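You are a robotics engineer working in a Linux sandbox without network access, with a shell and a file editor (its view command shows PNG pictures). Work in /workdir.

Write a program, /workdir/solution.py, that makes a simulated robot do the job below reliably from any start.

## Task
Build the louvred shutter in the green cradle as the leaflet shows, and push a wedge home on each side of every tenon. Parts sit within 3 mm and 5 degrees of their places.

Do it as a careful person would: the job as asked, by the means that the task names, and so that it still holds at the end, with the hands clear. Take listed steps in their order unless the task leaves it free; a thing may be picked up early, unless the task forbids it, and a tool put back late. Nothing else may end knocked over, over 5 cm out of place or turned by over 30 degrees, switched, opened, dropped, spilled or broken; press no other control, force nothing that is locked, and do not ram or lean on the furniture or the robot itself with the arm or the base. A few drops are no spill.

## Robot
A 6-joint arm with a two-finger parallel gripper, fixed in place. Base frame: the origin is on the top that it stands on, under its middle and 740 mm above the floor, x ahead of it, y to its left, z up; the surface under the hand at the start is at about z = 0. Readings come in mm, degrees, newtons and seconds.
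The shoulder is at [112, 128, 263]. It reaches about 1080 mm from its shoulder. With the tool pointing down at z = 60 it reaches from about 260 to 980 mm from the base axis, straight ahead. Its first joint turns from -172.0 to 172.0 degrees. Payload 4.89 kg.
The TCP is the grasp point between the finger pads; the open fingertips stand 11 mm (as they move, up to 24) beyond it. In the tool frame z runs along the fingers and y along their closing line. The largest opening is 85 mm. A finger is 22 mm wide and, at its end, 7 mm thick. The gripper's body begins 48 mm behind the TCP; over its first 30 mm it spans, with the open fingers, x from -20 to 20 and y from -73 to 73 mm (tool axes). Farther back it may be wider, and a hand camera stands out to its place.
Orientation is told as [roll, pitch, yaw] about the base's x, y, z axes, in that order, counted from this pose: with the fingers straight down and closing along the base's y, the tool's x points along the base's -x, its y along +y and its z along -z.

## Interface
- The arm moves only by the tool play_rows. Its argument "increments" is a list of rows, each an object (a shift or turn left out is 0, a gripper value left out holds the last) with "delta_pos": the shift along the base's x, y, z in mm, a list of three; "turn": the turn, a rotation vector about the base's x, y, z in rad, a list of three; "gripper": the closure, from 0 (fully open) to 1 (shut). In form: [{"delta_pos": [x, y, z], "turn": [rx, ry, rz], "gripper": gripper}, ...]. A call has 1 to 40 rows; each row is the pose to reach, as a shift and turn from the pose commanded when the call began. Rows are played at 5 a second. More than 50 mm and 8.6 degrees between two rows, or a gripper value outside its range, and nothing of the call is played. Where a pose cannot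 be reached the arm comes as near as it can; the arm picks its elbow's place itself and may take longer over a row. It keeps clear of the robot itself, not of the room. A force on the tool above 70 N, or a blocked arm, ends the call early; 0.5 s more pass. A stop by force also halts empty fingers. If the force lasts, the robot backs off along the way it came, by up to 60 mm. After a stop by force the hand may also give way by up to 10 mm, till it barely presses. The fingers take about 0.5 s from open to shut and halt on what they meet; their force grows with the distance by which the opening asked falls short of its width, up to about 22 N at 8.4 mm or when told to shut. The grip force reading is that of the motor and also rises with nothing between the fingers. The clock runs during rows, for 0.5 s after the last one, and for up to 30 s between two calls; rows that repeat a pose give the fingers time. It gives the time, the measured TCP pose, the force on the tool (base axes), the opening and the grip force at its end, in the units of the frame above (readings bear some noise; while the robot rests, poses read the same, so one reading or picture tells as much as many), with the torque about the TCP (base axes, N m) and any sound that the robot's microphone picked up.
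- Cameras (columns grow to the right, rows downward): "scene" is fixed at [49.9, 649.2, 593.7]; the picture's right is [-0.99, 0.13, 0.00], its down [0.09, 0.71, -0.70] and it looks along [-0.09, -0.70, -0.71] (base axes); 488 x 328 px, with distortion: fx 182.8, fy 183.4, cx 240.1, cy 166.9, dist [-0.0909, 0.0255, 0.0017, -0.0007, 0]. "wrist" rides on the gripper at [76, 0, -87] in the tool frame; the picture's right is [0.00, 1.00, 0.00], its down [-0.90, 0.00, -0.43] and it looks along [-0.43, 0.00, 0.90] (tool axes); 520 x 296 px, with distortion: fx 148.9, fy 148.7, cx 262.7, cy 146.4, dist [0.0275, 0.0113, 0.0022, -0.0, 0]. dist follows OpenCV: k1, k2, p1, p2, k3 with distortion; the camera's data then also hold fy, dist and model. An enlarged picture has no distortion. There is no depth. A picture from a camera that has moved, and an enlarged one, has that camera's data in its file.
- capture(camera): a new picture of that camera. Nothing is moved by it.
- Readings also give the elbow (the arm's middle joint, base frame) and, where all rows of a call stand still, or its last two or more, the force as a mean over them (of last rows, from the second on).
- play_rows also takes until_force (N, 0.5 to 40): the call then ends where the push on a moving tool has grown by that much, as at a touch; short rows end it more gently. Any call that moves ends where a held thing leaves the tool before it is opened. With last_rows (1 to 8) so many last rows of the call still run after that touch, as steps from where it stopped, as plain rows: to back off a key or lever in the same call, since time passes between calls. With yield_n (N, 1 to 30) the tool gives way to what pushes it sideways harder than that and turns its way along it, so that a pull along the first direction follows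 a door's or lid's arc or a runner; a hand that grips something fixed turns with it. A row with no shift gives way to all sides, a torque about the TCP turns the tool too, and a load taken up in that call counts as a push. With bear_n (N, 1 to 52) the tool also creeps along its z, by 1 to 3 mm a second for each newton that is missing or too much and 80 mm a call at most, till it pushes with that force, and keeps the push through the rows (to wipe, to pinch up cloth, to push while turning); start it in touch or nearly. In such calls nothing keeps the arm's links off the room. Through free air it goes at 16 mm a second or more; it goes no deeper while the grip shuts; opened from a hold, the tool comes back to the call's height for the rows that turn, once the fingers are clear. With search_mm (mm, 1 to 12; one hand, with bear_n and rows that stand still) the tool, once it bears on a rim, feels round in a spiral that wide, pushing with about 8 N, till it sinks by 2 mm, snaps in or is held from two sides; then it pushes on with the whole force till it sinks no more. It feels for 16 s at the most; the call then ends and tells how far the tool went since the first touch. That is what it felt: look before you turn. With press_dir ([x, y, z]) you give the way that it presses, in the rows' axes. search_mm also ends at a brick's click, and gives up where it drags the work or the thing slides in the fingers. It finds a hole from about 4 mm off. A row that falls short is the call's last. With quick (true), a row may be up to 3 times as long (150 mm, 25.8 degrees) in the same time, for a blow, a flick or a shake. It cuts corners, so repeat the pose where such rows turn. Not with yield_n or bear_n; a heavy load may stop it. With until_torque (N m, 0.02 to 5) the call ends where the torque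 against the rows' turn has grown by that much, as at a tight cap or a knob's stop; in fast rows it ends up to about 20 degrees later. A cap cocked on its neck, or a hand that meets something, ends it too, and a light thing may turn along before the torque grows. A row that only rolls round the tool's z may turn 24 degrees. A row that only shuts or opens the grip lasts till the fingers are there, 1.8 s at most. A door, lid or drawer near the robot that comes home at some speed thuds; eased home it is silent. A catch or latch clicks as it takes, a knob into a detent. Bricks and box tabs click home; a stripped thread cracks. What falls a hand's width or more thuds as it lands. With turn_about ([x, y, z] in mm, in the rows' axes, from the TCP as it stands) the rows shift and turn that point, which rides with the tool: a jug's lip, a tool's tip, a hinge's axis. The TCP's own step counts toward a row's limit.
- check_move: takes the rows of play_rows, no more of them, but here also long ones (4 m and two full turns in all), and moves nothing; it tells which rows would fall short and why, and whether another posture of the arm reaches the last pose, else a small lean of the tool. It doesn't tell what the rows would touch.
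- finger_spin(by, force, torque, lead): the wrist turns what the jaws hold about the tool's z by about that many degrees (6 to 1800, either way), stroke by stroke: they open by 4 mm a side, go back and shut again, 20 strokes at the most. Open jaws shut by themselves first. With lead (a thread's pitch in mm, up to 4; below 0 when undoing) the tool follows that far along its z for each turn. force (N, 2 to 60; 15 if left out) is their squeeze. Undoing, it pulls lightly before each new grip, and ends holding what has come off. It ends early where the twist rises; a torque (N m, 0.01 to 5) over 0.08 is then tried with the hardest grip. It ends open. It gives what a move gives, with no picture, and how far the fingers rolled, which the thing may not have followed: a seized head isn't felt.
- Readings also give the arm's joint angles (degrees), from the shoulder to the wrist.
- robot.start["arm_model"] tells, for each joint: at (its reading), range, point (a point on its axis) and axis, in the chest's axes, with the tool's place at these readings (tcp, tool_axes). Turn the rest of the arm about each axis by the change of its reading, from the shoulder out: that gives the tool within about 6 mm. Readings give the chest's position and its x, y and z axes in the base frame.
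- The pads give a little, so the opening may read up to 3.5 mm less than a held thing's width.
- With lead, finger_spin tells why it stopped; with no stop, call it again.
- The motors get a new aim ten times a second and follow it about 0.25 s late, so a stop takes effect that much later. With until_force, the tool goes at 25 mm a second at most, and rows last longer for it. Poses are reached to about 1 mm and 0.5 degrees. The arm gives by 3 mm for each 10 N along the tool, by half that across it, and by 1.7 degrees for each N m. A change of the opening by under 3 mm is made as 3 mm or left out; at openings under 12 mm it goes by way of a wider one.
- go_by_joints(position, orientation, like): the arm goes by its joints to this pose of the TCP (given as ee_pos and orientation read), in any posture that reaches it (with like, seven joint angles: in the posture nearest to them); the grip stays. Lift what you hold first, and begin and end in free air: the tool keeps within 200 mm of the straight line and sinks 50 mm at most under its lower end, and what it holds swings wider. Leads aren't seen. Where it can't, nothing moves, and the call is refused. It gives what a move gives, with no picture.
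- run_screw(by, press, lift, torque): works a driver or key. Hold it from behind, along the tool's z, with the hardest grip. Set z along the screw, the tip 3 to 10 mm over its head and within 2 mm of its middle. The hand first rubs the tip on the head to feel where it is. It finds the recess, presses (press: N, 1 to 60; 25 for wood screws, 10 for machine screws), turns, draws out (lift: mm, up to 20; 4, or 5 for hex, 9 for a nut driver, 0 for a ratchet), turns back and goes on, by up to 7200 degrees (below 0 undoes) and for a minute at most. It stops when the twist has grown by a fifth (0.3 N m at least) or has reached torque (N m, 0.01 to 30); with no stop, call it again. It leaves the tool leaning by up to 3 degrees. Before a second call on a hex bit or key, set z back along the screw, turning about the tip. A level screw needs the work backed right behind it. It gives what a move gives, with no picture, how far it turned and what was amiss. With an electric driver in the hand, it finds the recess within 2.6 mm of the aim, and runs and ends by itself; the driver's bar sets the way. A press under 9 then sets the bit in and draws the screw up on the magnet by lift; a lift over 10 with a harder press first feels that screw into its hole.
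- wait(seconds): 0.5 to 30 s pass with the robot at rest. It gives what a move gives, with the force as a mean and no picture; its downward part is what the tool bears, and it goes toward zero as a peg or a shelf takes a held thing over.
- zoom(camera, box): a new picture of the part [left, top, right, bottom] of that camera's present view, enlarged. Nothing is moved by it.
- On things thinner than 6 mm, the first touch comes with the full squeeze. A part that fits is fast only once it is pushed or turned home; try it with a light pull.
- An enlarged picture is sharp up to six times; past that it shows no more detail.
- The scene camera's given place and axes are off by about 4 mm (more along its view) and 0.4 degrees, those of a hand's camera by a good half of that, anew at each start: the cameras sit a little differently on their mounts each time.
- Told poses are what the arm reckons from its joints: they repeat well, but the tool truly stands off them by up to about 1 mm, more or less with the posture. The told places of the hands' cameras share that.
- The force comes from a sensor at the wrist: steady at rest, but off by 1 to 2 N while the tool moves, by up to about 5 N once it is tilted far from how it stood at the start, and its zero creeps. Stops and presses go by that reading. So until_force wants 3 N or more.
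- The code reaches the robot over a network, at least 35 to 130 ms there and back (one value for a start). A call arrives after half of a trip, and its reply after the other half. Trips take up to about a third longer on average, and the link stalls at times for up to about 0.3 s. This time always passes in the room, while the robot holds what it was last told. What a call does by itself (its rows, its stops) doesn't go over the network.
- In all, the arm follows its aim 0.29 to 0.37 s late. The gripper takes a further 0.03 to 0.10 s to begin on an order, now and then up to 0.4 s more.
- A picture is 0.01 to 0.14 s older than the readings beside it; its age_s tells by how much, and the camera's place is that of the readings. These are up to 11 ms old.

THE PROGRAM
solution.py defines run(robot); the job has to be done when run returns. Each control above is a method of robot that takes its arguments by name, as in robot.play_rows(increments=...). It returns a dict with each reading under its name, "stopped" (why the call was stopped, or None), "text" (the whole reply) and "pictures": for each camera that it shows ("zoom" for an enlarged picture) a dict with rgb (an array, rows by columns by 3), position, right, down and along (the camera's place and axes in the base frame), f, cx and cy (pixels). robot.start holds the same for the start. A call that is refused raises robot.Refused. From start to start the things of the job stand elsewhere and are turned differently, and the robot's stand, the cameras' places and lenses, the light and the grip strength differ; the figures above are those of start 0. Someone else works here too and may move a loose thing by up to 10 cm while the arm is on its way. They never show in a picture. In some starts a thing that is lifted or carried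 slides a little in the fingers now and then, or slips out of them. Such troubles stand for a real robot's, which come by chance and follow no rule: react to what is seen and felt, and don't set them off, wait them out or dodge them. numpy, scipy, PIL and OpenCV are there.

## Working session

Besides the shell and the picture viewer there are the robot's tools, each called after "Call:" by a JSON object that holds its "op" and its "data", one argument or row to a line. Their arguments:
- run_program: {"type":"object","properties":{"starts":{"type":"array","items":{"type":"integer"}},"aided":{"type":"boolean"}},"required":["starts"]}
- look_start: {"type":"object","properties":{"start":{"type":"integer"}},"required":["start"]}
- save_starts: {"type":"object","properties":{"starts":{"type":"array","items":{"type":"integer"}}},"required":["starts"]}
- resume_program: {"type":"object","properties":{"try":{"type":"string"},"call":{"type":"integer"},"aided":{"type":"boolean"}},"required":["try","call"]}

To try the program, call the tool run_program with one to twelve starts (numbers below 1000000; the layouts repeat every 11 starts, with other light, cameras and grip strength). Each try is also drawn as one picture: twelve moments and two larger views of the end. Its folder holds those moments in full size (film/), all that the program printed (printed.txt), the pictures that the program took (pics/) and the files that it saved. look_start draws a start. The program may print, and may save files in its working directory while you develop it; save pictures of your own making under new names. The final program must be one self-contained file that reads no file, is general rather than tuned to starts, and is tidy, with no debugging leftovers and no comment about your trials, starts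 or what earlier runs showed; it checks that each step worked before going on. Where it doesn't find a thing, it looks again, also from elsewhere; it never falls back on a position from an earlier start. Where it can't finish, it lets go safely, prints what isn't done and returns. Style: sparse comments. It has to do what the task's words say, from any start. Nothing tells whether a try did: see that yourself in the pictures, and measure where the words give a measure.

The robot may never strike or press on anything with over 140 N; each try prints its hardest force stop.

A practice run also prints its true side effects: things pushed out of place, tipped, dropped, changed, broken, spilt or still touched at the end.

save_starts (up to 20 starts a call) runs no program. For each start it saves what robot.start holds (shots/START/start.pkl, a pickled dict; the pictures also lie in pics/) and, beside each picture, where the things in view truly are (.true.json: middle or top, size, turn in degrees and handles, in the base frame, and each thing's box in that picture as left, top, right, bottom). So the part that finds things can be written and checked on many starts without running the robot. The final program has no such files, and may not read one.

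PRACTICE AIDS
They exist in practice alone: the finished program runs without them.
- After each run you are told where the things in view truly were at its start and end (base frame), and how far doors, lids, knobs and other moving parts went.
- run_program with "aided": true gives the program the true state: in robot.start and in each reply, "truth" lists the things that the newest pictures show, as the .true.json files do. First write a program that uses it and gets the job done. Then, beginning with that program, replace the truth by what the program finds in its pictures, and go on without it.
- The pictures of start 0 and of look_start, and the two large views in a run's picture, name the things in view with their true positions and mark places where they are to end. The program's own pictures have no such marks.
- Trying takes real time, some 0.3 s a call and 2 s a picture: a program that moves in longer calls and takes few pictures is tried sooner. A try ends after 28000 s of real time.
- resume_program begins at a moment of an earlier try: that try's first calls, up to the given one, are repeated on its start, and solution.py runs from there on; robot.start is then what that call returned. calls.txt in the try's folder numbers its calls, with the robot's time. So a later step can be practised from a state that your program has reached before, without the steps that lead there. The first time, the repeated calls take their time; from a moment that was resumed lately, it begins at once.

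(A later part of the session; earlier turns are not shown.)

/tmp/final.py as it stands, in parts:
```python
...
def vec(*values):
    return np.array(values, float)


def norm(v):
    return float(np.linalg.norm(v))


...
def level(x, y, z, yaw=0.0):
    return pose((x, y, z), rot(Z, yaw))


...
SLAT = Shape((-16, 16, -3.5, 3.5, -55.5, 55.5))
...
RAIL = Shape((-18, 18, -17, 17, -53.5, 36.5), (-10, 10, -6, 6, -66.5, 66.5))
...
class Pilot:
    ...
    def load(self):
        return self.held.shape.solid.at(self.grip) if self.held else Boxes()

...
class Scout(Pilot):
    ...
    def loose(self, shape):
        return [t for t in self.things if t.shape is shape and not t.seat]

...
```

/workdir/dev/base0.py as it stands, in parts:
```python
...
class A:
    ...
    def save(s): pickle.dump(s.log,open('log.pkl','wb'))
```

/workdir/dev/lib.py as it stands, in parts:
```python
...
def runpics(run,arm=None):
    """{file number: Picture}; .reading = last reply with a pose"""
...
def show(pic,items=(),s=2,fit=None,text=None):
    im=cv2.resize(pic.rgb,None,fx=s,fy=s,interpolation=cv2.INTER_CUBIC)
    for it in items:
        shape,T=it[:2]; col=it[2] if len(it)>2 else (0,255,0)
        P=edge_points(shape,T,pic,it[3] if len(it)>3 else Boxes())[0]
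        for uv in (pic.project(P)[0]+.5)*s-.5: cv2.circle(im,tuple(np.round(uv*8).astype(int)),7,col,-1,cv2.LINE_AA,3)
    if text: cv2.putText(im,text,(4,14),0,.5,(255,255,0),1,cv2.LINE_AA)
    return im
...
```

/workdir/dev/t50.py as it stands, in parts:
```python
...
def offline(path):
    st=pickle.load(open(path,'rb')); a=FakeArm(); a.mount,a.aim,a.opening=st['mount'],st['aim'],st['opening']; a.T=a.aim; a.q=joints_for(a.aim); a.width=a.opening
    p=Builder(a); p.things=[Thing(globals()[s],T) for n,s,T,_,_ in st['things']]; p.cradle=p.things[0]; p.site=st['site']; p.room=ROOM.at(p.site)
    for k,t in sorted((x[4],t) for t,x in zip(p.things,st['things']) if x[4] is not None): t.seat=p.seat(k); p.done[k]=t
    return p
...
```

```bash
cd /workdir; cat dev/f_hand.py
```

```text
# ---------------------------------------------------------------- picking and fitting parts


class Seat:
    """Where a part is let go: its pose on the first of the marks, how far it has sunk below the rim by then,
    the push that it takes, the offset from which it is first sighted, and how far it then drops by itself."""

    def __init__(self, marks, local, depth=0, push=0, hover=(0, 0, 0), drop=0):
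        self.marks, self.base = marks, marks[0] if marks else None
        self.local, self.depth, self.push, self.hover, self.drop = local, depth, push, vec(*hover), drop

    @property
    def T(self):
        return self.base.T @ self.local if self.base else self.local

    def both_ways(self):
        return [self, Seat(self.marks, self.local @ level(0, 0, 0, 180), self.depth, self.push, self.hover, self.drop)]


class Fitter(Scout):
    NUDGES = [(0, 0), (0, 0.9), (0, -0.9), (1.4, 0), (-1.4, 0), (0, 0), (0.9, 1.8), (-0.9, -1.8), (-2.4, 0.5), (2.4, -0.5)]

    def __init__(self, arm):
        super().__init__(arm)
        self.grasp, self.taken, self.nipped = None, None, False
        self.failed, self.shoved = [], []

    def room_at(self, T, widths, obstacles, way):
        """The least slack of the hand at a pose and on the way out of it."""
        least = MARGIN
        for d in way:
            q = joints_for(shifted(T, d))
            for width in widths if not norm(d) else widths[:1]:
                least = min(least, self.slack(q, hand_boxes(width), obstacles))
                if least < 0.5:
                    return least
        return least

    def holds_of(self, part, grasps):
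        """Those of the grasps that can take the part as it lies: (cost, its pose, grasp, opening)."""
        obstacles, floor, found = self.obstacles(part), self.floor(part.shape, part.T), []
        for turn, grasp in itertools.product(part.shape.turns, grasps):
            T = part.T @ turn @ grasp.pick
            if T[2, 2] > -0.5 or abs((part.T @ grasp.tool)[2, 1]) > 0.3 or joints_for(T) is None:
                continue
            T = shifted(T, np.clip(floor + 1.2 - finger_boxes(grasp.width).at(T).corners()[..., 2].min(), 0, 2) * Z)
            for gap in (18, 9):
                way = [0 * Z, -15 * T[:3, 2], -45 * T[:3, 2], 30 * Z]
                room = self.room_at(T, (grasp.width + gap, grasp.width), obstacles, way)
                if room >= 0.5:
                    cost = grasp.cost + 18 - gap + 3 * max(0, 5 - room) + 20 * self.failed.count(grasp)
                    found.append((cost, part.T @ turn, grasp, grasp.width + gap))
                    break
        return sorted(found, key=lambda hold: hold[0])

    def choose(self, part, seats, holds):
        """The best hold that also serves one of the seats: (cost, hold, seat), or None."""
        obstacles, bulk, best = self.obstacles(part), self.bulk(part), (np.inf, None, None)
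        # A camera that looks nearly level cannot tell whether the foot is over the hole.
        flattest = -0.65 if part.shape is WEDGE and part.lies else -0.75
        for hold in holds:
            cost, T, grasp, _ = hold
            for rank, seat in enumerate(seats):
                if cost + rank / 4 >= best[0]:
                    break
                tool = seat.T @ grasp.tool
                q = joints_for(tool)
                grazing = seat.base and tool[2, 0] < flattest
                if q is None or grazing or tool[2, 2] > -0.5 or abs(tool[2, 1]) > 0.1:
                    continue
                way = [0 * Z, 20 * Z, (seat.depth + 30) * Z + seat.hover, 15 * Z - 40 * tool[:3, 2]]
                room = self.room_at(tool, (grasp.width + 9, grasp.width), obstacles, way)
                if room < 0.5:
                    continue
                low = part.shape.solid.at(seat.T).corners().reshape(-1, 3)
                low = low[low[:, 2] < low[:, 2].min() + 1] + (seat.depth + 4) * Z
                hidden = bulk.hide((tool @ LENS)[:3, 3] + (seat.depth + 4) * Z, low).mean()
                twist = abs(q[5] - joints_for(T @ grasp.pick)[5])
                total = cost + rank / 4 + 3 * max(0, 6 - room) + 25 * hidden + twist / 40
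                if total < best[0]:
                    best = total, hold, seat
        return best if best[1] else None

    def shove_poses(self, part, d):
        """Ways to set a fingertip behind a lying part, just off its floor: (cost, the tool's pose, opening, None)."""
        if part.shape in STILES and np.abs(d @ part.T[:3, :3]).max() < 0.99:
            return []
        obstacles, poses = self.obstacles(part), []
        foot, across = vec(*part.place[:2], self.floor(part.shape, part.T) + 2), cross(Z, d)
        for lean, yaw, rolled in itertools.product([0] + both(15, 28, 40), (90, 270, 0, 180), (0, 1)):
            R = tool_turn(heading(d) + yaw, lean * (1 - rolled), lean * rolled)
            # Tips that point ahead would ride up on the part, so then the lower finger pushes alone.
            ahead = max(0, R[:, 2] @ d)
            opening = 11 / ahead if rolled and ahead > 0.1 else 0
            low = finger_boxes(opening).corners().reshape(-1, 3) @ R.T
            low = low[low[:, 2] < low[:, 2].min() + 0.1]
            for side in [0] + both(3, 6, 9)[:int(np.ptp(low @ across) / 3.5)] if lean or not rolled else []:
                T = pose(foot - low.mean(0) + side * across, R)
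                while hand_boxes(opening).at(T).gap(part.solid, 5) < 4:
                    T = shifted(T, -2 * d)
                if self.room_at(T, [opening], obstacles, [0 * Z, 25 * Z]) >= 1:
                    poses.append((abs(lean) + abs(side) + ahead * (15 if rolled else 130), T, opening, None))
                    break
        return poses

    def shoves(self, part):
        """Ways to push or draw a lying part along, the best first: (the tool's first pose, opening, hold, shift)."""
        obstacles, lifted, found = self.obstacles(part), shifted(part.T, 2 * Z), []
        nearest = min(self.boards() + [self.cradle], key=lambda thing: norm(thing.place - part.place))
        bearing = heading((part if part.shape in STILES else nearest).T[:3, 0])
        least = min(0.3, part.shape.solid.at(lifted).gap(obstacles, 1) - 0.3)
        draws = [(hold[0] - 30, hold[1] @ hold[2].pick, hold[3], hold) for hold in self.holds_of(part, part.shape.handles)]
        for way in range(0, 360, 15):
            d, able = rot(Z, bearing + way) @ X, None
            if any(norm(place - part.place) < 6 and d @ vain > 0.98 for place, vain in self.shoved):
                continue
            for length in range(10, 151, 10):
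                moved = part.shape.solid.at(shifted(lifted, length * d))
                if moved.gap(obstacles, 1) < least or np.ptp(tops_under(self.floors(), part.place + [0 * d, length * d])):
                    break
                if able is None:
                    able = sorted(draws + self.shove_poses(part, d), key=lambda option: option[0])
                ends = [(length + 5) * d, length * d + 25 * Z]
                while able and self.room_at(able[0][1], able[0][2:3], obstacles, ends) < 1:
                    able = able[1:]
                if able and length in (20, 30, 40, 60, 90, 120, 150):
                    found.append((able[0][0] + length / 3 - 2 * moved.gap(self.bulk(part), 15), *able[0][1:], length * d))
        return [shove[1:] for shove in sorted(found, key=lambda shove: shove[0])]

    def line(self, goal, step, opening=None, **options):
        return self.arm.play(between(self.arm.aim, goal, step, 3), opening, **options)

    def rise(self, by, step, **options):
        return self.line(shifted(self.arm.aim, by * Z), step, **options)

    def touch(self, depth):
        """Feels downward; True if something was met."""
        self.rise(-depth, 1.5, until_force=4)
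        return bool(self.arm.stopped)

    def bear(self, force, depth):
        """Pushes downward, giving way by the depth at most; True once the force is reached.

        The loaded arm gives outward too, so it is steered against that."""
        arm, start = self.arm, self.arm.T[:3, 3].copy()
        inward = 0.12 * unit((SHOULDER - start) * (1, 1, 0))
        for _ in range(16):
            drift = arm.T[:3, 3] - start
            if arm.force[2] > force or -drift[2] > depth:
                break
            way = inward * (arm.force[2] > 8 or force > 20 and drift[2] > -1) - Z
            step = np.clip((force - arm.force[2]) / 3, 2, 5) * way - 0.7 * np.clip(drift, -1, 1) * (1, 1, 0)
            if not self.line(shifted(arm.aim, step), 1.3):
                return False
            self.st('bear ' + str((arm.T[:2, 3] - start[:2]).round(1)), start[2] - arm.T[2, 3])
        return arm.force[2] > force

    def feel_round(self):
        """Searches in a spiral for the hole on whose rim the held part stands."""
        arm = self.arm
        if arm.play([arm.aim] * 2, bear_n=10, search_mm=3, press_dir=[0, 0, -1]):
            arm.aim = shifted(arm.T, -GIVE * arm.force)

    def shove(self, part, first, opening, hold, shift):
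        arm, d = self.arm, unit(shift)
        self.shoved.append((part.place, d))
        if hold:
            self.take(part, hold)
            self.line(shifted(arm.aim, shift + 1.5 * Z), 2.5, until_force=10)
            self.st('drawn')
            part.T, part.sure = arm.T @ self.grip, False
            return self.release()
        self.travel(shifted(first, 25 * Z), opening)
        self.check_place(part)
        part.sure = False
        if self.line(shifted(first, 3 * Z), 5, until_force=4) and self.touch(9):
            self.st('shove floor', arm.T[2, 3] - first[2, 3])
            self.rise(1.2, 2)
            goal = shifted(arm.aim, shift + 5 * d)
            for k in range(6):
                if self.line(shifted(goal, 0.3 * k * Z), 1.5 if k else 3, until_force=8):
                    break
                self.st('shoved', (arm.T - first)[:3, 3] @ d)
            part.T = shifted(part.T, max(0, (arm.T - first)[:3, 3] @ d - 5) * d)
            self.line(shifted(arm.aim, 2 * Z - 3 * d), 4)
        self.rise(25, 8)

    def check_place(self, part):
        """Makes sure, from where the hand is, that the part still lies as it did."""
        picture = self.arm.picture(part.solid.corners(), 1.3)
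        fit = Fit(part.shape, part.T, [picture], resting(part.T, 2.5, 3, 0.1, 0.6), self.bulk(part))
        say('pre', part.name, fm(inv(part.T) @ fit.T), round(fit.support, 2), fit.count)
        if fit.count > 10 and (fit.support < 0.42 or apart(fit.T, part.T)[0] > 5):
            raise Lost(part, "is not where it was")
        part.T = fit.T

    def check_hold(self):
        if abs(self.arm.width + 1 - self.grasp.width) > 4.5 or self.arm.squeeze < 8:
            part, self.held = self.held, None
            part.T = self.arm.T @ self.grip
            raise Lost(part, "is not in the fingers")

    def reach_down(self, part, grasp, opening):
        """Brings the open fingers round the part; gives the tool's pose that belongs to the grasp."""
        arm, tool = self.arm, part.T @ grasp.pick
        lowest = [finger_boxes(width).at(tool).corners()[..., 2].min() for width in (opening, grasp.width)]
        floor = self.floor(part.shape, part.T)
        low = lowest[1] - floor < 3
        goal = shifted(tool, 2.5 * Z * low)
        self.line(shifted(goal, -38 * tool[:3, 2]), 10)
        if not self.line(goal, 4, until_force=7):
            left = (goal[:3, 3] - arm.T[:3, 3]) @ tool[:3, 2]
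            self.line(shifted(arm.T, Z if left < 2.5 else -45 * tool[:3, 2]), 10)
            if left >= 2.5:
                raise Lost(part, "is not where the fingers went")
        if low and self.touch(5.5 + lowest[0] - floor):
            # A thin part is taken with the fingertips just off the surface, whose height is felt.
            tool = shifted(tool, (arm.T[2, 3] - tool[2, 3] + lowest[0] - floor) * Z)
            self.st('floor', tool[2, 3] - goal[2, 3] + 2.5)
            self.rise(lowest[0] - lowest[1] + 1.0, 2)
        return tool

    def draw_clear(self):
        """Draws the held part sideways if it lies under something; True if it did."""
        aim, load = self.arm.aim, self.load().at(self.arm.aim)
        hand, obstacles = hand_boxes(self.arm.width) + self.load(), self.obstacles()
        overhang = Boxes.join(t.solid for t in self.things if t.shape is LEAFLET) + STAND
        if min(load.at(pose(d * Z)).gap(overhang, 5) for d in (20, 45)) > 2:
            return False
        options = []
        for reach, way in itertools.product((20, 35, 50, 70, 100), range(0, 360, 20)):
            goal = shifted(aim, 12 * Z + reach * rot(Z, way) @ X)
            low, high = (self.slack(joints_for(shifted(goal, d * Z)), hand, obstacles) for d in (0, 30))
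            if low > 5:
                options.append((np.clip(high, -30, 8) + low / 20 - reach / 15, goal))
        if options:
            self.rise(10, 3, until_force=8)
            self.line(max(options, key=lambda option: option[0])[1], 5, until_force=10)
        return bool(options)

    def take(self, part, hold):
        arm = self.arm
        _, part.T, grasp, opening = hold
        tool = part.T @ grasp.pick
        self.failed.append(grasp)
        self.travel(shifted(tool, -45 * tool[:3, 2]), opening)
        self.failed.pop()
        self.check_place(part)
        self.failed.append(grasp)
        tool = self.reach_down(part, grasp, opening)
        self.st('down')
        arm.play([arm.aim] * 4, 0)
        self.st('shut')
        self.held, self.grasp = part, grasp
        self.nipped = part.shape is WEDGE and abs((part.T @ grasp.pads)[2, 0]) > 0.7
        off = inv(tool) @ arm.T
        self.grip = self.taken = inv(grasp.tool @ pose(off[:3, 3] * (1, 0, 1)))
        self.check_hold()
        self.failed.pop()

    def pick(self, part, hold):
        arm = self.arm
        self.take(part, hold)
        if not self.draw_clear():
            self.rise(20, 4, until_force=14)
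        self.st('lift')
        self.check_hold()
        if self.slack(joints_for(shifted(arm.aim, 25 * Z)), hand_boxes(arm.width) + self.load(), self.obstacles()) > 1:
            self.rise(25, 12)
            self.check_hold()

    def find_held(self, picture, lenient):
        """Settles how the part sits in the fingers: as it was taken, unless it is seen to have slid."""
        part, shape = self.held, self.held.shape
        T, bulk = picture.tool @ self.taken, self.bulk()
        pads = T @ self.grasp.pads
        # Along the axis that was upright when the part was taken, its place is known best.
        tight = freedom(pads, (0.4, 1, 1.3) if self.nipped else (1.3, 1, 0), (0.5, 0.6 if shape is WEDGE else 2, 0.7))
        fit = Fit(shape, T, [picture], tight, bulk)
        loose = freedom(pads, (1.3 if shape in STILES else 4, 1, 4), (0.5, 4, 0.8))
        slid, fallen = (Fit(shape, shifted(T, -drop * Z), [picture], loose, bulk) for drop in (0, 11))
        if fallen.support > slid.support + 0.05 and shape is not WEDGE:
            slid = fallen
        say('  held', fm(inv(pads) @ fit.T @ inv(T) @ pads), round(fit.support, 2), fit.count, 'slid', fm(inv(pads) @ slid.T @ inv(T) @ pads), round(slid.support, 2))
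        gain = slid.support - fit.support - 0.14 * (shape is WEDGE and not lenient)
        part.T = slid.T if gain > 0.025 else fit.T
        self.grip = inv(picture.tool) @ part.T
        if gain > 0.1 and not lenient:
            self.taken = self.grip

    def sight(self, seat, goal, doubt=1.0, lenient=False):
        """Finds the held part and its base in one picture; gives the part's goal as that picture has it."""
        arm, part = self.arm, self.held
        self.check_hold()
        corners = part.shape.solid.at(arm.T @ self.grip).corners().reshape(-1, 3)
        mouth = apply(seat.T, part.shape.foot + seat.depth * Z + ring(30, 24, 0))
        picture = arm.picture(np.vstack([corners, mouth]))
        self.find_held(picture, lenient)
        if not seat.base:
            return goal
        marks, frame = Shape(), goal @ inv(seat.local)
        for thing in seat.marks:
            marks.include(thing.shape, inv(seat.base.T) @ thing.T)
        # Seen lengthwise, the edges of the cradle's ends lie too close together to be told apart.
        twists = freedom(goal, (doubt * (seat.base is not self.cradle), doubt, part.shape is WEDGE), (0, 0, 0.2 * doubt))
        fit = Fit(marks, frame, [picture], twists, self.bulk(*seat.marks) + part.solid, doubt >= 1)
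        say('  base', fm(inv(seat.T) @ fit.T @ seat.local), round(fit.support, 2), fit.count)
        return fit.T @ seat.local if fit.support > 0.5 and fit.count > 15 else goal

    def servo(self, goal):
        """Brings the held part's foot to the goal. The joints stick, so each try takes a short run-up."""
        arm, foot = self.arm, self.held.shape.foot
        tool, long = goal @ inv(self.grip), self.held.shape in STILES
        side = unit(cross(Z, tool[:3, 3] - SHOULDER))
        askew = turned(tool, rot(Z, 1.5 * long), goal[:3, 3])
        for k in range(5):
            arm.play([shifted(askew, 2 * (-1) ** k * side + 3 * Z)] * 2 + [tool])
            miss = apply(goal, foot) - apply(arm.T @ self.grip, foot)
            twist = long * np.degrees(log_rot(tool[:3, :3] @ arm.T[:3, :3].T)[2])
            say('  servo', miss, round(twist, 2), round(apart(arm.T, tool)[1], 2))
            if max(norm(miss[:2]), 2 * abs(twist)) < 0.3 + 0.05 * k and abs(miss[2]) < 1 or arm.force[2] > 3.5:
                break
            share = 0.5 if norm(miss) < 1.2 else 0.9
            arm.aim = shifted(turned(arm.aim, rot(Z, -0.55 * twist), goal[:3, 3]), -share * miss)

    def height_over(self, goal):
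        foot = self.held.shape.foot
        return (apply(self.arm.T @ self.grip, foot) - apply(goal, foot))[2]

    def insert(self, seat):
        """Lines the held part up by sight and lowers it by feel; where it meets the rim, it tries anew."""
        arm, part = self.arm, self.held
        hover = shifted(seat.T, (seat.depth + 30) * Z + seat.hover)
        self.travel(hover @ inv(self.grip))
        for k, nudge in enumerate(self.NUDGES):
            if k == 0 or part.shape is WEDGE:
                self.line(hover @ inv(self.grip), 12)
                goal = self.sight(seat, seat.T, lenient=k in (3, 5, 7))
                if seat.hover[2]:
                    self.servo(shifted(goal, (seat.depth + 24 + seat.hover[2]) * Z))
                self.line(shifted(goal, (seat.depth + 6) * Z) @ inv(self.grip), 5, until_force=4)
            if part.shape is not WEDGE:
                goal = self.sight(seat, goal, 0.4)
            if self.height_over(goal) < seat.depth + 8 and not arm.stopped or k:
                self.servo(shifted(goal @ pose((*nudge, 0)), (seat.depth + 3) * Z))
                self.line(shifted(arm.aim, -9 * Z), 1.2, until_force=4)
            above = self.height_over(goal) - seat.depth
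            self.st('rim', above)
            if -4 < above < 9 and part.shape not in STILES:
                if not -1.5 < above < 1:
                    # The foot stands on the rim, which tells how far the part has slid in the fingers.
                    self.grip = self.taken = self.grip @ pose((0, 0, np.clip(above, -1, 0.5) - above))
                if part.shape is not WEDGE:
                    self.feel_round()
                    self.st('search', self.height_over(goal) - seat.depth)
            if self.height_over(goal) < seat.depth - 4 and self.press_in(seat, goal):
                part.T = shifted(seat.T, -seat.drop * Z)
                return
            self.line(shifted(arm.T, max(4, seat.depth + 5 - self.height_over(goal)) * Z), 3)
        raise Trouble(f"the {part.name} does not go in")

    def press_in(self, seat, goal):
        if self.height_over(goal) > 0.5:
            self.rise(-self.height_over(goal), 2, until_force=6)
        self.st('in', self.height_over(goal))
        if seat.push:
            self.bear(seat.push, max(0, self.height_over(goal)) + 4)
        self.check_hold()
        return self.height_over(goal) < {LOWER: 8.6, UPPER: 2.5, WEDGE: 3.5}.get(self.held.shape, 4.5)

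    def set_down(self, seat):
        part = self.held
        self.travel(shifted(seat.T, 30 * Z) @ inv(self.grip))
        self.sight(seat, seat.T)
        self.line(shifted(seat.T, 6 * Z) @ inv(self.grip), 5, until_force=5)
        self.touch(16)
        self.st('set', self.height_over(seat.T))
        part.T = seat.T

    def release(self):
        arm = self.arm
        self.rise(arm.T[2, 3] - arm.aim[2, 3] + 0.3, 2)
        self.st('ease')
        arm.play([arm.aim] * 3, self.grasp.width + 9)
        self.held = None
        self.line(shifted(arm.aim, -16 * arm.aim[:3, 2]), 5)
        self.line(shifted(arm.aim, -24 * arm.aim[:3, 2] + 15 * Z), 15)

    def tip_poses(self, top):
        """The tool's poses with the shut fingertips on a point of the shutter, the best first."""
        obstacles, options = self.obstacles(), []
        for yaw, pitch in itertools.product(range(0, 360, 90), [0] + both(8, 16)):
            R = tool_turn(heading(self.cradle.T[:3, 0]) + yaw, pitch)
            T = pose(top - tip_reach(0) * R[:, 2] + 6 * abs(R[2, 0]) * Z, R)
            if self.room_at(T, [0], obstacles, [12 * Z, 30 * Z]) > 4:
                twist = abs(joints_for(shifted(T, 12 * Z))[5] - self.arm.q[5])
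                options.append((abs(pitch) + 4 * (yaw % 180 == 0) + twist / 60, T))
        if not options:
            raise Trouble("no room to press")
        return [T for _, T in sorted(options, key=lambda option: option[0])]

    def press(self, top, force, unless_below=-np.inf):
        """Presses on a point with the shut fingertips; gives how far above the point they are then stopped."""
        arm = self.arm
        for T in self.tip_poses(top)[:3]:
            self.travel(shifted(T, 22 * Z), 0)
            height = arm.T[2, 3] - T[2, 3] if self.touch(30) else None
            self.st('touch', height)
            done = height is None or height < unless_below or self.bear(force, 18)
            if done and arm.force[2] > 10:
                self.line(shifted(arm.T, 4 * Z), 4)
                height = arm.T[2, 3] - T[2, 3] if self.touch(9) else None
                self.st('retouch', height)
            self.line(shifted(T, 24 * Z), 10)
            if done:
                return height
        raise Trouble("the push could not be made")
```

```bash
cd /workdir; cat dev/g_job.py; cat dev/e26.py dev/t50.py dev/y_dev.py
```

```text
# ---------------------------------------------------------------- the job


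STEPS = ([(LOWER, 0)] + [(SLAT, x) for x in SLOTS] + [(RAIL, x) for x in MORTISES] + [(UPPER, 0)]
         + [(WEDGE, x + side) for x in MORTISES for side in both(13.6)])


def off_reach(p):
    return abs(norm((p - SHOULDER)[:2]) - 545)


class Builder(Fitter):
    def __init__(self, arm):
        super().__init__(arm)
        self.done, self.driven = {}, set()
        self.felt, self.push = 0.0, 50

    def spots(self, part):
        """Free level places on the table and the boards, the handiest first."""
        bulk, found = self.bulk(part) + STAND, []
        for x, y in itertools.product(range(-560, 561, 40), range(-240, 121, 40)):
            p = apply(self.site, (x, y, 0))
            room = Boxes([p + 101 * Z], [self.cradle.T[:3, :3]], [(50, 50, 100)]).gap(bulk, 2) > 0
            if room and off_reach(p) < 215:
                found.append((off_reach(p) + norm(p - part.place) / 4, p))
        spots = []
        for _, p in sorted(found, key=lambda spot: spot[0]):
            if all(norm(p - spot) > 70 for spot in spots):
                spots.append(p)
        return spots[:10]

    def rests(self, part, upright):
        """Seats in which a part can wait to be taken anew."""
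        if upright and part.shape in (SLAT, WEDGE):
            boards = self.loose(SLAT_BOARD)
            if part.shape is SLAT:
                seats = [Seat(boards, level(x, y, BOARD + 55.5), 14, 8) for x, y in SLAT_PLACES]
            else:
                seats = [Seat(boards, level(x, y, BOARD + 20, 90), 11, drop=3) for x, y in WEDGE_PLACES]
            return [way for seat in seats for way in seat.both_ways()
                    if all(norm(t.place - seat.T[:3, 3]) > 25 for t in self.loose(part.shape))]
        ways = [part.T[:3, :3]] if not upright else [rot(Y, end) for end in both(90)] if part.rolled else [np.eye(3)]
        seats = [Seat([], self.at_rest(part.shape, pose(p, rot(Z, yaw) @ R)))
                 for p in self.spots(part) for yaw in range(0, 360, 30) for R in ways]
        bulk = self.bulk(part)
        return [seat for seat in seats if part.shape.solid.at(shifted(seat.T, 2 * Z)).gap(bulk, 2) > 1]

    def plan(self, part, seat, relays=2):
        """The first move that brings the part towards the seat: (cost, hold, seat), or None."""
        holds = self.holds_of(part, part.shape.grasps)
        move = self.choose(part, seat.both_ways(), holds)
        if move or not holds:
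            return move and (move[0] - 2 * holds[0][0], *move[1:])
        for upright, further in [(True, 0)] * (relays > 0) + [(False, 0), (False, 1)] * (relays > 1):
            rests = self.rests(part, upright)
            for _ in range(8 if upright and not part.rolled else 40):
                move = self.choose(part, rests, holds)
                if not move:
                    break
                was, part.T = part.T, move[2].T
                onward = self.plan(part, seat, further)
                part.T = was
                if onward:
                    return move
                rests.remove(move[2])
        return None

    def next_move(self, shape, seat):
        """The handiest part and what to do with it: (part, hold, seat), or None."""
        for relays in (0, 2):
            moves = [(move, part) for part in self.loose(shape) for move in [self.plan(part, seat, relays)] if move]
            if moves:
                (_, hold, target), part = min(moves, key=lambda move: move[0][0])
                return part, hold, target
        return None

    def promise(self, part):
        return 100 * bool(self.holds_of(part, part.shape.handles)) - off_reach(part.place)

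    def next_shove(self, shape, seat):
        """A shove, of a part or its neighbour, after which the part can be taken; else one that leaves it handier."""
        best = (10, None)
        for part in self.loose(shape):
            lying = [t for kind in KIT for t in self.loose(kind) if t.lies and t.solid.gap(part.solid) < 30]
            for mover in sorted(lying, key=lambda t: t is not part):
                if not mover.sure:
                    self.inspect(mover)
                was, before = mover.T, self.promise(part)
                for shove in self.shoves(mover):
                    mover.T = shifted(was, shove[-1])
                    onward, gain = self.plan(part, seat), self.promise(part) - before
                    mover.T = was
                    if onward:
                        return mover, *shove
                    if gain > best[0]:
                        best = gain, (mover, *shove)
        if not best[1]:
            part.known = False
            raise Lost(part, "cannot be reached")
        return best[1]

    def place(self, seat):
        part = self.held
        if seat.base:
            self.insert(seat)
        else:
            self.set_down(seat)
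        part.sure = part.shape in STILES or bool(seat.base) and not seat.drop
        jammed = seat.base is self.cradle and self.height_over(seat.T) > 3
        self.release()
        # A stile that has tipped in the fingers jams like a drawer, till it is pressed at its high end.
        if jammed and max(self.feel_level(part, 0.3)) > 2.5:
            part.sure = False
            raise Trouble(f"the {part.name} stays jammed")

    def put_away(self):
        """Sets the held part down somewhere safe."""
        part = self.held
        self.check_hold()
        part.T = self.arm.T @ self.grip
        for rests in (self.rests(part, upright=True), self.rests(part, upright=False)):
            move = self.choose(part, rests, [(0, part.T, self.grasp, 0)])
            if move:
                try:
                    return self.place(move[2])
                except Lost:
                    raise
                except Trouble:
                    self.check_hold()
        self.touch(self.arm.T[2, 3])
        part.T = self.arm.T @ self.grip
        self.release()
        raise Lost(part, "had to be let go")

    def on_shutter(self, stile):
        """Looks whether the upper stile lies on the shutter, more or less far down."""
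        seat = self.seat(STEPS.index((UPPER, 0))).T
        stile.T = shifted(seat, 17 * Z)
        pictures = [self.close_up(stile, slant) for slant in (0.35, 0.9)]
        fits = [Fit(UPPER, shifted(seat, z * Z), pictures, resting(shifted(seat, z * Z), 3, 1, 4, 1.5), self.bulk(stile))
                for z in (4, 17, 31)]
        fit = max(fits, key=lambda fit: fit.support)
        say('on shutter', [round(f.support, 2) for f in fits], fm(inv(seat) @ fit.T))
        stile.T, stile.sure = fit.T, True
        return fit.support > 0.6

    def retrieve(self, part):
        """Forgets a part and searches for it, keeping above the stretch where it may be."""
        arm, reach = self.arm, 110 + part.shape.size
        arm.play([arm.aim] * 3, min(FULL_OPENING, arm.width + 10) if not arm.opening else None)
        if part.shape is UPPER and part.place[2] > 100 and norm((part.place - self.cradle.place)[:2]) < 100:
            if self.on_shutter(part):
                return
        self.things.remove(part)
        if part.known:
            self.last_lost[part.shape] = part.place
        else:
            self.decoys[part.shape].append(part.place)
        near = self.last_lost.get(part.shape, part.place)
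        self.unseen = Boxes.spans((-reach, reach, -reach, reach, 0, BOARD + 2 * min(part.shape.size, 67)))
        self.unseen = self.unseen.at(level(*near[:2], 0))
        try:
            self.seek(part.shape, near)
        finally:
            self.unseen = Boxes()

    def confirm(self, part):
        """Makes sure by sight that a part stays in its seat; in doubt, from a second side too."""
        twists = resting(part.T, 1, 0.5 + 40 / part.shape.size, 3 * (part.shape is WEDGE), 40 / part.shape.size)
        pictures = []
        for support, shift in ((0.56, 3.5), (0.48, 8)):
            pictures.append(self.close_up(part, 0.9) if pictures else self.arm.picture(part.solid.grown(4).corners()))
            fit = Fit(part.shape, part.T, pictures, twists, self.bulk(part))
            say('after', fm(inv(part.T) @ fit.T), round(fit.support, 2), fit.count)
            if fit.support > support and apart(fit.T, part.T)[0] < shift and norm((fit.T - part.T)[:2, 3]) < 3:
                return
        raise Lost(part, "did not stay in its place")

    def advance(self, shape, seat):
        """Moves one part nearer to the seat; gives the part once it is in there."""
        if not self.loose(shape):
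            self.seek(shape, self.last_lost.get(shape, self.cradle.place))
        if not self.loose(shape):
            raise Trouble(f"no {NAMES[shape]} is to be found")
        for part in self.loose(shape):
            if not part.sure:
                self.inspect(part)
        move = self.next_move(shape, seat)
        if not move:
            part, first, opening, hold, shift = self.next_shove(shape, seat)
            say('== drag', part.place.round(), shift.round(), round(angle(first[:3, 2], -Z)), hold and hold[2].pads[:3, 3].round(), 'call', len(LOG._log))
            self.shove(part, first, opening, hold, shift)
            self.inspect(part)
            return None
        part, hold, target = move
        say('== grasp', part.name, part.place.round(), round(hold[0], 1), hold[2].lean, hold[2].skew, hold[2].width, hold[2].pads[:3, 3].round(), 'to', target.T[:3, 3].round(), 'call', len(LOG._log))
        self.pick(part, hold)
        self.place(target)
        if target.base is not seat.base:
            return None
        part.T = shifted(seat.T, -seat.drop * Z)
        self.confirm(part)
        return part

    def fill(self, shape, seat):
        """Puts a part into the seat, getting over what goes wrong on the way."""
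        troubles = 0
        for _ in range(24):
            try:
                if self.held:
                    self.put_away()
                part = self.advance(shape, seat)
                if part:
                    part.seat = seat
                    return part
            except Trouble as trouble:
                say('!!', repr(trouble), 'call', len(LOG._log), self.arm.stopped)
                troubles += 1 if self.loose(shape) else 5
                if troubles > 9:
                    raise
                if isinstance(trouble, Lost):
                    self.retrieve(trouble.part)
        raise Trouble(f"the {NAMES[shape]} could not be brought to its place")

    def seat(self, step):
        shape, x = STEPS[step]
        if shape is LOWER:
            return Seat([self.cradle], level(0, 0, PLATE + 15), 18, 12)
        marks = [self.done[0], self.cradle]
        if shape is SLAT:
            return Seat(marks, level(x, 0, 56.5, 45), 14, 8, self.cradle.T[:3, :3] @ vec(14, -14, 0))
        if shape is RAIL:
            return Seat(marks, level(x, 0, 68.5), 13, 12, (0, 0, 80))
        if shape is UPPER:
            return Seat(marks, level(0, 0, 120), 30, 25)
        return Seat([self.done[STEPS.index((UPPER, 0))]], level(x, 0, 21), 11, drop=7)

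    def settle(self, stile):
        """Measures where a stile has come to lie; True if it is all the way down."""
        picture = self.look(stile.solid.corners(), 200, but=[stile])
        fit = Fit(stile.shape, stile.T, [picture], resting(stile.T, 1, 0.3), self.bulk(stile))
        say('stile', fm(inv(self.cradle.T) @ fit.T), round(fit.support, 2))
        if fit.support > 0.45:
            stile.T = fit.T
        if stile.shape is LOWER:
            # The cradle is loose, and may have given way to the stile.
            off = apply(inv(self.cradle.T), stile.place) * (1, 1, 0)
            self.cradle.T = self.cradle.T @ pose(off - np.clip(off, -0.7, 0.7))
            return fit.support > 0.45
        heights = self.feel_level(stile, 0.3)
        if max(heights) > 2 or np.ptp(heights) > 1.5:
            return False
        self.felt = min(heights)
        return True

    def feel_level(self, stile, limit):
        """A stile's height near both ends, after pressing it down where it is above the limit."""
        heights = [self.press(apply(stile.T, (x, 0, 15)), 25, unless_below=limit) for x in both(90)]
        return [np.inf if height is None else height for height in heights]

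    def take_back(self, step):
        part = self.done.pop(step)
        part.seat, part.sure = None, False
        return part

    def lies_flat(self):
        """Feels whether pushing the wedges has lifted the upper stile; if so, it is pressed down for a new round."""
        stile = self.done[STEPS.index((UPPER, 0))]
        if max(self.feel_level(stile, np.inf)) < self.felt + 1.5:
            return True
        say('!! lifted')
        self.feel_level(stile, -np.inf)
        self.driven.clear()
        self.push = 25
        return False

    def drive(self, step):
        """Pushes a wedge home and feels that it stands no higher than a tight wedge does."""
        height = self.press(apply(self.done[step].seat.T, (0, 0, 10)), self.push)
        if height is None:
            self.retrieve(self.take_back(step))
        elif height < self.felt + 2.5:
            self.driven.add(step)
        elif self.lies_flat():
            self.take_back(step)

    def assemble(self):
        for _ in range(len(STEPS) + 5 * KIT[WEDGE]):
            save_state(self)
            free = [step for step in range(len(STEPS)) if step not in self.done]
            slack = [step for step, part in self.done.items() if part.shape is WEDGE and step not in self.driven]
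            if free:
                self.done[free[0]] = part = self.fill(STEPS[free[0]][0], self.seat(free[0]))
                if part.shape in STILES and not self.settle(part):
                    say('!! not settled')
                    self.take_back(free[0])
            elif slack:
                self.drive(slack[0])
            elif self.lies_flat():
                return
        raise Trouble("the parts do not stay home")

    def build(self):
        self.find_site()
        self.survey()
        self.assemble()

    def withdraw(self):
        """Lets go of what is held and lifts the hand clear."""
        try:
            if self.held:
                self.put_away()
        except Trouble:
            pass
        for rise in (90, 50):
            goal = shifted(self.arm.aim, rise * Z)
            if self.route(goal, self.arm.width) is not None:
                self.travel(goal)
                break

    def undone(self):
        left = [NAMES[shape] for step, (shape, _) in enumerate(STEPS) if step not in self.done]
        notes = [f"{left.count(name)} x {name} not fitted" for name in dict.fromkeys(left)]
        return notes + [f"{KIT[WEDGE] - len(self.driven)} x wedge not pushed home"] * (len(self.driven) < KIT[WEDGE])


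def run(robot):
    builder = Builder(Arm(robot))
    try:
        builder.build()
    except Exception as trouble:
        say('!! END', __import__('traceback').format_exc())
        print("Stopped:", trouble)
    try:
        builder.withdraw()
    except Exception as trouble:
        say('!! END', __import__('traceback').format_exc())
        print("The hand could not withdraw:", trouble)
    print("Not done: " + "; ".join(builder.undone()) if builder.undone() else "The shutter is built and wedged.")
def run(robot):
    slat=robot.start['time_s']<400
    import glob
    p=load_state(robot,sorted(glob.glob('/workdir/runs/056_start%d/state_*'%(154 if slat else 146)),key=lambda f:int(f.split('_')[-1][:-4]))[-1]); a=p.arm; a.aim=a.T.copy(); a.opening=a.width
    w=min(p.loose(SLAT if slat else RAIL),key=lambda t:norm(t.place-(vec(466,-31,64) if slat else vec(123,318,75))))
    w.T=level(492,-56,73,143) if slat else level(374,363,70,130)
    for way in range(0,360,90):
        p.look(w.solid.grown(35).corners(),170+w.shape.size,[p.site[:3,:3]@rot(Z,way+45)@vec(.7,0,-1)],[w])
from lib import *
say=print
def offline(path):
    st=pickle.load(open(path,'rb')); a=FakeArm(); a.mount,a.aim,a.opening=st['mount'],st['aim'],st['opening']; a.T=a.aim; a.q=joints_for(a.aim); a.width=a.opening
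    p=Builder(a); p.things=[Thing(globals()[s],T) for n,s,T,_,_ in st['things']]; p.cradle=p.things[0]; p.site=st['site']; p.room=ROOM.at(p.site)
    for k,t in sorted((x[4],t) for t,x in zip(p.things,st['things']) if x[4] is not None): t.seat=p.seat(k); p.done[k]=t
    return p
if __name__=='__main__':
    p=offline('/workdir/runs/029_start28/state_640.pkl'); w=p.loose(WEDGE)[0]; B=p.loose(SLAT_BOARD)[0]
    print(len(p.done),fmt(inv(B.T)@w.T),(inv(B.T)@w.T)[:3,:3].round(2),w.solid.gap(p.bulk(w),10), fmt(B.T))
    D=p.shoves(w); print(len(D)); 
    for c,f,s in D[:12]: print(round(c),(inv(B.T)[:3,:3]@s).round(),round(angle(f[:3,2],-Z)))
np.set_printoptions(precision=2,suppress=True,linewidth=200)
import pickle,os
OUT=open('notes.txt','w')
def say(*a): print(*a,file=OUT,flush=True)
def fm(T): return f"{T[:3,3].round(1)}{np.degrees(log_rot(T[:3,:3])).round(1)}".replace('  ',' ').replace('  ',' ')
def _st(s,tag,h=None):
    a=s.arm; say('   ',tag,'' if h is None else f'h={h:.1f}','t',round(a.time),'aim-p',(a.aim[:3,3]-a.T[:3,3]).round(1),'F',a.force,'w',a.width,str(a.stopped or '')[:40],a.sound)
Pilot.st=_st
def save_state(p):
    a=p.arm; names={id(v):k for k,v in globals().items() if isinstance(v,Shape) and k.isupper()}; steps={id(t):k for k,t in p.done.items()}
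    pickle.dump(dict(site=p.site,driven=p.driven,felt=p.felt,cast=p.cast,mount=a.mount,bias=a.bias,lens=a.lens,aim=a.aim,opening=a.opening,things=[(t.name,names[id(t.shape)],t.T,t.sure,steps.get(id(t))) for t in p.things]),open(f'state_{len(LOG._log)-1+globals().get("CALL0",0)}.pkl','wb'))
    say('-- state',len(LOG._log)-1+globals().get("CALL0",0),'done',len(p.done))
def load_state(robot,path):
    global CALL0
    CALL0=int(path.split('_')[-1][:-4]); st=pickle.load(open(path,'rb')); a=Arm.__new__(Arm); a.robot=robot; a.mount,a.bias,a.lens,a.aim,a.opening=(st[k] for k in ('mount','bias','lens','aim','opening')); a.wait(0.5)
    p=Builder(a); p.things=[Thing(globals()[s],T) for n,s,T,_,_ in st['things']]; p.cast=st['cast']; p.cradle=p.things[0]; p.site=st['site']; p.room=ROOM.at(p.site); p.driven=st['driven']; p.felt=st.get('felt',-1.3)
    for t,x in zip(p.things,st['things']): t.sure=x[3]
    for k,t in sorted((x[4],t) for t,x in zip(p.things,st['things']) if x[4] is not None): t.seat=p.seat(k); p.done[k]=t
    return p
```

```bash
cd /workdir; cat dev/e_plan.py dev/lib.py; ls runs/057* runs/058*
```

```text
# ---------------------------------------------------------------- moving clear of things

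TABLE = Boxes.spans((-1500, 1500, -1500, 1500, -60, 0))
# Space that is left to the room, in the cradle's frame: the walls, the shelf and its brackets.
ROOM = Boxes.spans((-1200, 1200, 385, 700, 0, 1500), (-1200, 1200, 165, 700, 585, 1200),
                   (-1200, 1200, 355, 700, 450, 585), (-900, -650, -900, 700, 0, 1500), (650, 900, -900, 700, 0, 1500))
MARGIN = 22.0


class Thing:
    """Something on the table. It is known once it was seen from close by, and sure while that pose holds."""

    def __init__(self, shape, T, sure=True, known=True):
        self.name, self.shape, self.T = NAMES.get(shape), shape, T
        self.sure, self.known, self.seat = sure, known, None

    @property
    def solid(self):
        return self.shape.solid.at(self.T)

    @property
    def place(self):
        return self.T[:3, 3]

    @property
    def length(self):
        return self.T[:3, 0 if self.shape in STILES else 2]

    @property
    def lies(self):
        return abs(self.length[2]) < 0.7

    @property
    def rolled(self):
        return self.shape in STILES and self.lies and self.T[2, 2] < 0.7


class Pilot:
    """Knows what stands where and finds free ways for the arm."""

    def __init__(self, arm):
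        self.arm = arm
        self.things, self.room, self.unseen = [], Boxes(), Boxes()
        self.held, self.grip = None, None

    def bulk(self, *but):
        return Boxes.join(t.solid for t in self.things if t not in but and t is not self.held)

    def obstacles(self, *but):
        return self.bulk(*but) + self.room + self.unseen + TABLE

    def load(self):
        return self.held.shape.solid.at(self.grip) if self.held else Boxes()

    @staticmethod
    def slack(q, hand, obstacles, leeway=0):
        """How far the arm and the hand (boxes in the tool's frame) keep off the obstacles."""
        if q is None:
            return -np.inf
        T, links = arm_frames(q)
        hand = hand.at(T)
        if not self_clear(q, links, hand, leeway):
            return -np.inf
        return min(hand.gap(obstacles, MARGIN), links[1:].gap(obstacles, MARGIN + 8) - 8)

    def route(self, goal, width):
        """Joint angles along a free way to the goal, or None."""
        hand, obstacles = hand_boxes(width) + self.load(), self.obstacles()
        start, ends = self.arm.aim, [joints_for(self.arm.aim), joints_for(goal)]
        if ends[0] is None:
            ends[0] = self.arm.q
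        gaps = [self.slack(q, hand, obstacles) for q in ends]
        if gaps[1] < 1:
            return None
        cramped, gaps[0] = np.isinf(gaps[0]), max(self.slack(ends[0], hand, obstacles, 60), -40)

        def free(a, b, margin, leeway):
            steps = int(np.abs((b - a) * (1, 1, 1, 0.5, 0.5, 0.25)).max() / 1.5) + 1
            for k in sorted(range(1, steps + 1), key=lambda k: -(k & -k)):
                q = a + (b - a) * k / steps
                p = arm_frames(q)[0][:3, 3]
                near = [norm(p - T[:3, 3]) for T in (start, goal)]
                need = min(margin, *(min(gap - 1, margin / 2) + 0.12 * max(0, d - 25) for gap, d in zip(gaps, near)))
                slack = self.slack(q, hand, obstacles, leeway)
                # Close to its own body, the arm may stay that close while it gets away.
                if slack < need and not (np.isinf(slack) and near[0] < 60 and cramped):
                    return False
            return True

        def raised(T, height):
            inward = unit((SHOULDER - T[:3, 3]) * (1, 1, 0))
            for pull in (0, 0.3, 0.7, -0.4, -1):
                q = joints_for(shifted(T, max(0, height - T[2, 3]) * (Z + pull * inward)))
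                if self.slack(q, hand, obstacles) > -np.inf:
                    return q

        def ways():
            # The empty hand crosses above whatever may have been moved.
            high = not self.held and norm((goal - start)[:2, 3]) > 100
            for height in [180, 220] * high + [0, *range(90, 420, 40)]:
                yield [ends[0], raised(start, height), raised(goal, height), ends[1]]
            random, detours = np.random.default_rng(1), []
            lifts = [[raised(T, T[2, 3] + rise) for rise in (0, 50, 120)] + [joints_for(shifted(T, -60 * T[:3, 2]))]
                     for T in (start, goal)]
            for _ in range(400):
                a, b = (options[random.integers(4)] for options in lifts)
                if a is not None and b is not None:
                    via = a + (b - a) * random.uniform(0.1, 0.9, 6) + random.normal(size=6) * (12, 12, 12, 12, 8, 15)
                    way = [ends[0], a, np.clip(via, JOINT_LOW + 2, JOINT_HIGH - 2), b, ends[1]]
                    if arm_frames(way[2])[0][2, 3] < 480:
                        detours.append(way)
            yield from sorted(detours, key=lambda way: np.linalg.norm(np.diff(way, axis=0), axis=1).sum())

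        for limits in ((MARGIN - 1, 0), (9, 0), (7, 9)):
            for way in ways():
                if all(q is not None for q in way) and all(free(a, b, *limits) for a, b in zip(way, way[1:])):
                    return way
        return None

    def travel(self, goal, opening=None):
        """Goes to the goal through free air, starting and ending softly."""
        arm = self.arm
        width = arm.width if opening is None else opening
        way = self.route(goal, width)
        if way is None:
            raise Trouble("no free way")
        fine = [way[0]] + [a + (b - a) * k / 24 for a, b in zip(way, way[1:]) for k in range(1, 25)]
        poses = [arm_frames(q)[0] for q in fine]
        rows = np.cumsum([1e-6] + [max(np.array(apart(A, B)) / (46, 8)) + 1e-6 for A, B in zip(poses, poses[1:])])
        count = int(np.ceil(rows[-1] + 1.5))
        pace = np.minimum(1.0, 0.2 + 0.45 * np.minimum(np.arange(count) + 0.5, np.arange(count)[::-1]))
        marks = np.cumsum(pace) / pace.sum() * rows[-1]
        path = [arm_frames([np.interp(m, rows, joint) for joint in np.transpose(fine)])[0] for m in marks[:-1]]
        pause = [arm.aim] * 2 if width < arm.width - 10 else []
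        if not arm.play(pause + path + [goal], opening):
            raise Trouble("the way was cut short")

    def viewpoints(self, points, distance, directions, but=(), yaws=range(0, 360, 15)):
        """Tool poses from which the camera sees the points along one of the directions, best first."""
        points = np.reshape(points, (-1, 3))
        middle = (points.min(0) + points.max(0)) / 2
        hand, obstacles, bulk = hand_boxes(self.arm.width) + self.load(), self.obstacles(), self.bulk(*but)
        options = []
        for direction, yaw, pitch, roll in itertools.product(directions, yaws, (0, 12, -14, 26, -28, 40), (0, 16, -16)):
            R = tool_turn(yaw, pitch, roll)
            axes = R @ LENS[:3, :3]
            local = unit(direction) @ axes
            flat = np.clip(local[:2] / max(local[2], 0.1), (-0.4, -0.55), (0.4, -0.22))
            ray = axes @ unit([*flat, 1])
            T = pose(middle - distance * ray - R @ LENS[:3, 3], R)
            q = joints_for(T)
            if q is not None:
                turn = np.abs(q - self.arm.q).max()
                options.append((angle(ray, direction) + 0.12 * (abs(pitch) + abs(roll)) + 0.08 * turn, T, q))
        options.sort(key=lambda option: option[0])
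        ranked = []
        for cost, T, q in options:
            if len(ranked) > 2 and cost > ranked[2][0]:
                break
            if self.slack(q, hand, obstacles) < MARGIN - 4:
                continue
            camera = T @ LENS
            local = apply(inv(camera), points)
            hidden = (bulk + hand.grown(3).at(T) + STAND + arm_frames(q)[1][:2]).hide(camera[:3, 3], points, 3.0)
            hidden |= (np.abs(local[:, :2]) > local[:, 2:] * (1.5, 0.85)).any(1)
            ranked = sorted(ranked + [(cost + 90 * hidden.mean(), T)], key=lambda option: option[0])
        return [T for _, T in ranked[:4]]

    def face(self, points, distance, directions=(-Z,), but=(), **limits):
        """Goes where the points can be seen."""
        for stretch in (1.0, 1.3, 0.8, 1.7):
            for T in self.viewpoints(points, distance * stretch, directions, but, **limits):
                if self.route(T, self.arm.width) is not None:
                    return self.travel(T)
        raise Trouble("no place to look from")

    def look(self, points, distance, directions=(-Z,), but=(), **limits):
        self.face(points, distance, directions, but, **limits)
        return self.arm.picture(points)


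# offline helper: from lib import *
import sys,os; sys.path.insert(0,'/workdir/dev')
from dbg import *
for _f in ('a_geom','b_arm','c_kit','c_parts','d_fit','d_find','e_plan','e_scout','f_hand','g_job'):
    if os.path.exists(f'/workdir/dev/{_f}.py'): exec(compile(open(f'/workdir/dev/{_f}.py').read(),f'/workdir/dev/{_f}.py','exec'))
class FakeArm:
    def __init__(s): s.mount=np.eye(4); s.width=85.; s.q=np.array([0,0,90,90,90,0.])
def loadpic(path,arm):
    d=json.load(open(path+'.json')); d['rgb']=np.array(Image.open(path+'.png').convert('RGB'))
    return Picture(d,arm)
def runpics(run,arm=None):
    """{file number: Picture}; .reading = last reply with a pose"""
    arm=arm or FakeArm(); L=pickle.load(open(f'/workdir/runs/{run}/log.pkl','rb')); out={}
    files=[f[:-4] for f in sorted(glob.glob(f'/workdir/runs/{run}/pics/*.png'),key=lambda f:int(os.path.basename(f).split('_')[0])) if not os.path.basename(f).startswith('000')]
    last=None
    for k,(name,kw,r) in enumerate(L):
        if isinstance(r,str): continue
        if 'gripper_width' in r: arm.width=max(0,r['gripper_width']); last=r; arm.q=np.array(r['joint angles'])[[0,1,3,4,5,6]]
        if name in('capture','zoom') and files:
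            f=files.pop(0); n=int(os.path.basename(f).split('_')[0])
            out[n]=loadpic(f,None if kw.get('camera')=='scene' else arm); out[n].reading=last; out[n].truth=r.get('truth')
    return out
def reading_pose(r):
    ro,pi,ya=r['orientation']; return pose(r['ee_pos'],rot(Z,ya)@rot(Y,pi)@rot(X,ro)@DOWN)
if os.path.exists('/workdir/pics/m.png'): os.remove('/workdir/pics/m.png')
def show(pic,items=(),s=2,fit=None,text=None):
    im=cv2.resize(pic.rgb,None,fx=s,fy=s,interpolation=cv2.INTER_CUBIC)
    for it in items:
        shape,T=it[:2]; col=it[2] if len(it)>2 else (0,255,0)
        P=edge_points(shape,T,pic,it[3] if len(it)>3 else Boxes())[0]
        for uv in (pic.project(P)[0]+.5)*s-.5: cv2.circle(im,tuple(np.round(uv*8).astype(int)),7,col,-1,cv2.LINE_AA,3)
    if text: cv2.putText(im,text,(4,14),0,.5,(255,255,0),1,cv2.LINE_AA)
    return im
def fmt(T): return f"{np.round(T[:3,3],2)} rv{np.degrees(log_rot(T[:3,:3])).round(2)}"
def rect(pic,F,xr,yr,k=4,grid=10):
    """rectified view in the xy plane of frame F"""
    gx,gy=np.meshgrid(np.arange(xr[0],xr[1],1/k),np.arange(yr[1],yr[0],-1/k))
    uv=pic.project(apply(F,np.dstack([gx,gy,0*gx])))[0].astype(np.float32)
    im=cv2.remap(pic.rgb,uv[...,0],uv[...,1],cv2.INTER_CUBIC)
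    if grid:
        for x in range(int(np.ceil(xr[0]/grid))*grid,xr[1],grid):
            for y in range(int(np.ceil((yr[0]+1)/grid))*grid,yr[1],grid):
                cv2.circle(im,(int((x-xr[0])*k),int((yr[1]-y)*k)),2 if x%(5*grid)==0 and y%(5*grid)==0 else 0,(255,0,255) if x and y else (0,255,255),-1)
    return im
runs/057_start154:
calls.txt
film
film.png
log.pkl
notes.txt
pics
printed.txt
solution.py

runs/058_start146:
calls.txt
film
film.png
log.pkl
notes.txt
pics
printed.txt
solution.py
```

```bash
cd /workdir; ls runs/057_start154/pics runs/058_start146/pics | head -40; cat > dev/t80.py <<'E'
from t50 import *
def case(run,state):
    p=offline(state); p.cast=pickle.load(open(state,'rb'))['cast']
    pics=list(runpics(run,p.arm).values())
    return p,pics
def cases():
    p,pics=case('057_start154','/workdir/runs/056_start154/state_89.pkl')
    w=min(p.loose(SLAT),key=lambda t:norm(t.place-vec(466,-31,64))); w.T=level(492,-56,73,143)
    yield p,pics,w
    p,pics=case('058_start146','/workdir/runs/056_start146/state_284.pkl')
    w=min(p.loose(RAIL),key=lambda t:norm(t.place-vec(123,318,75))); w.T=level(374,363,70,130)
    yield p,pics,w
if __name__=='__main__':
    rows=[]
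    for p,pics,w in cases():
        print(len(pics),pics[0].rgb.shape)
        ims=[show(q,[(w.shape,w.T)],1) for q in pics]
        rows+= [np.hstack(ims[:2]),np.hstack(ims[2:4])]
    Image.fromarray(np.vstack(rows)).save('/workdir/pics/m.png')
E
cd dev; python3 t80.py
```

```text
runs/057_start154/pics:
135_zoom.json
135_zoom.png
137_zoom.json
137_zoom.png
139_zoom.json
139_zoom.png
142_zoom.json
142_zoom.png

runs/058_start146/pics:
368_zoom.json
368_zoom.png
370_zoom.json
370_zoom.png
372_zoom.json
372_zoom.png
374_zoom.json
374_zoom.png
4 (295, 520, 3)
4 (295, 520, 3)
```

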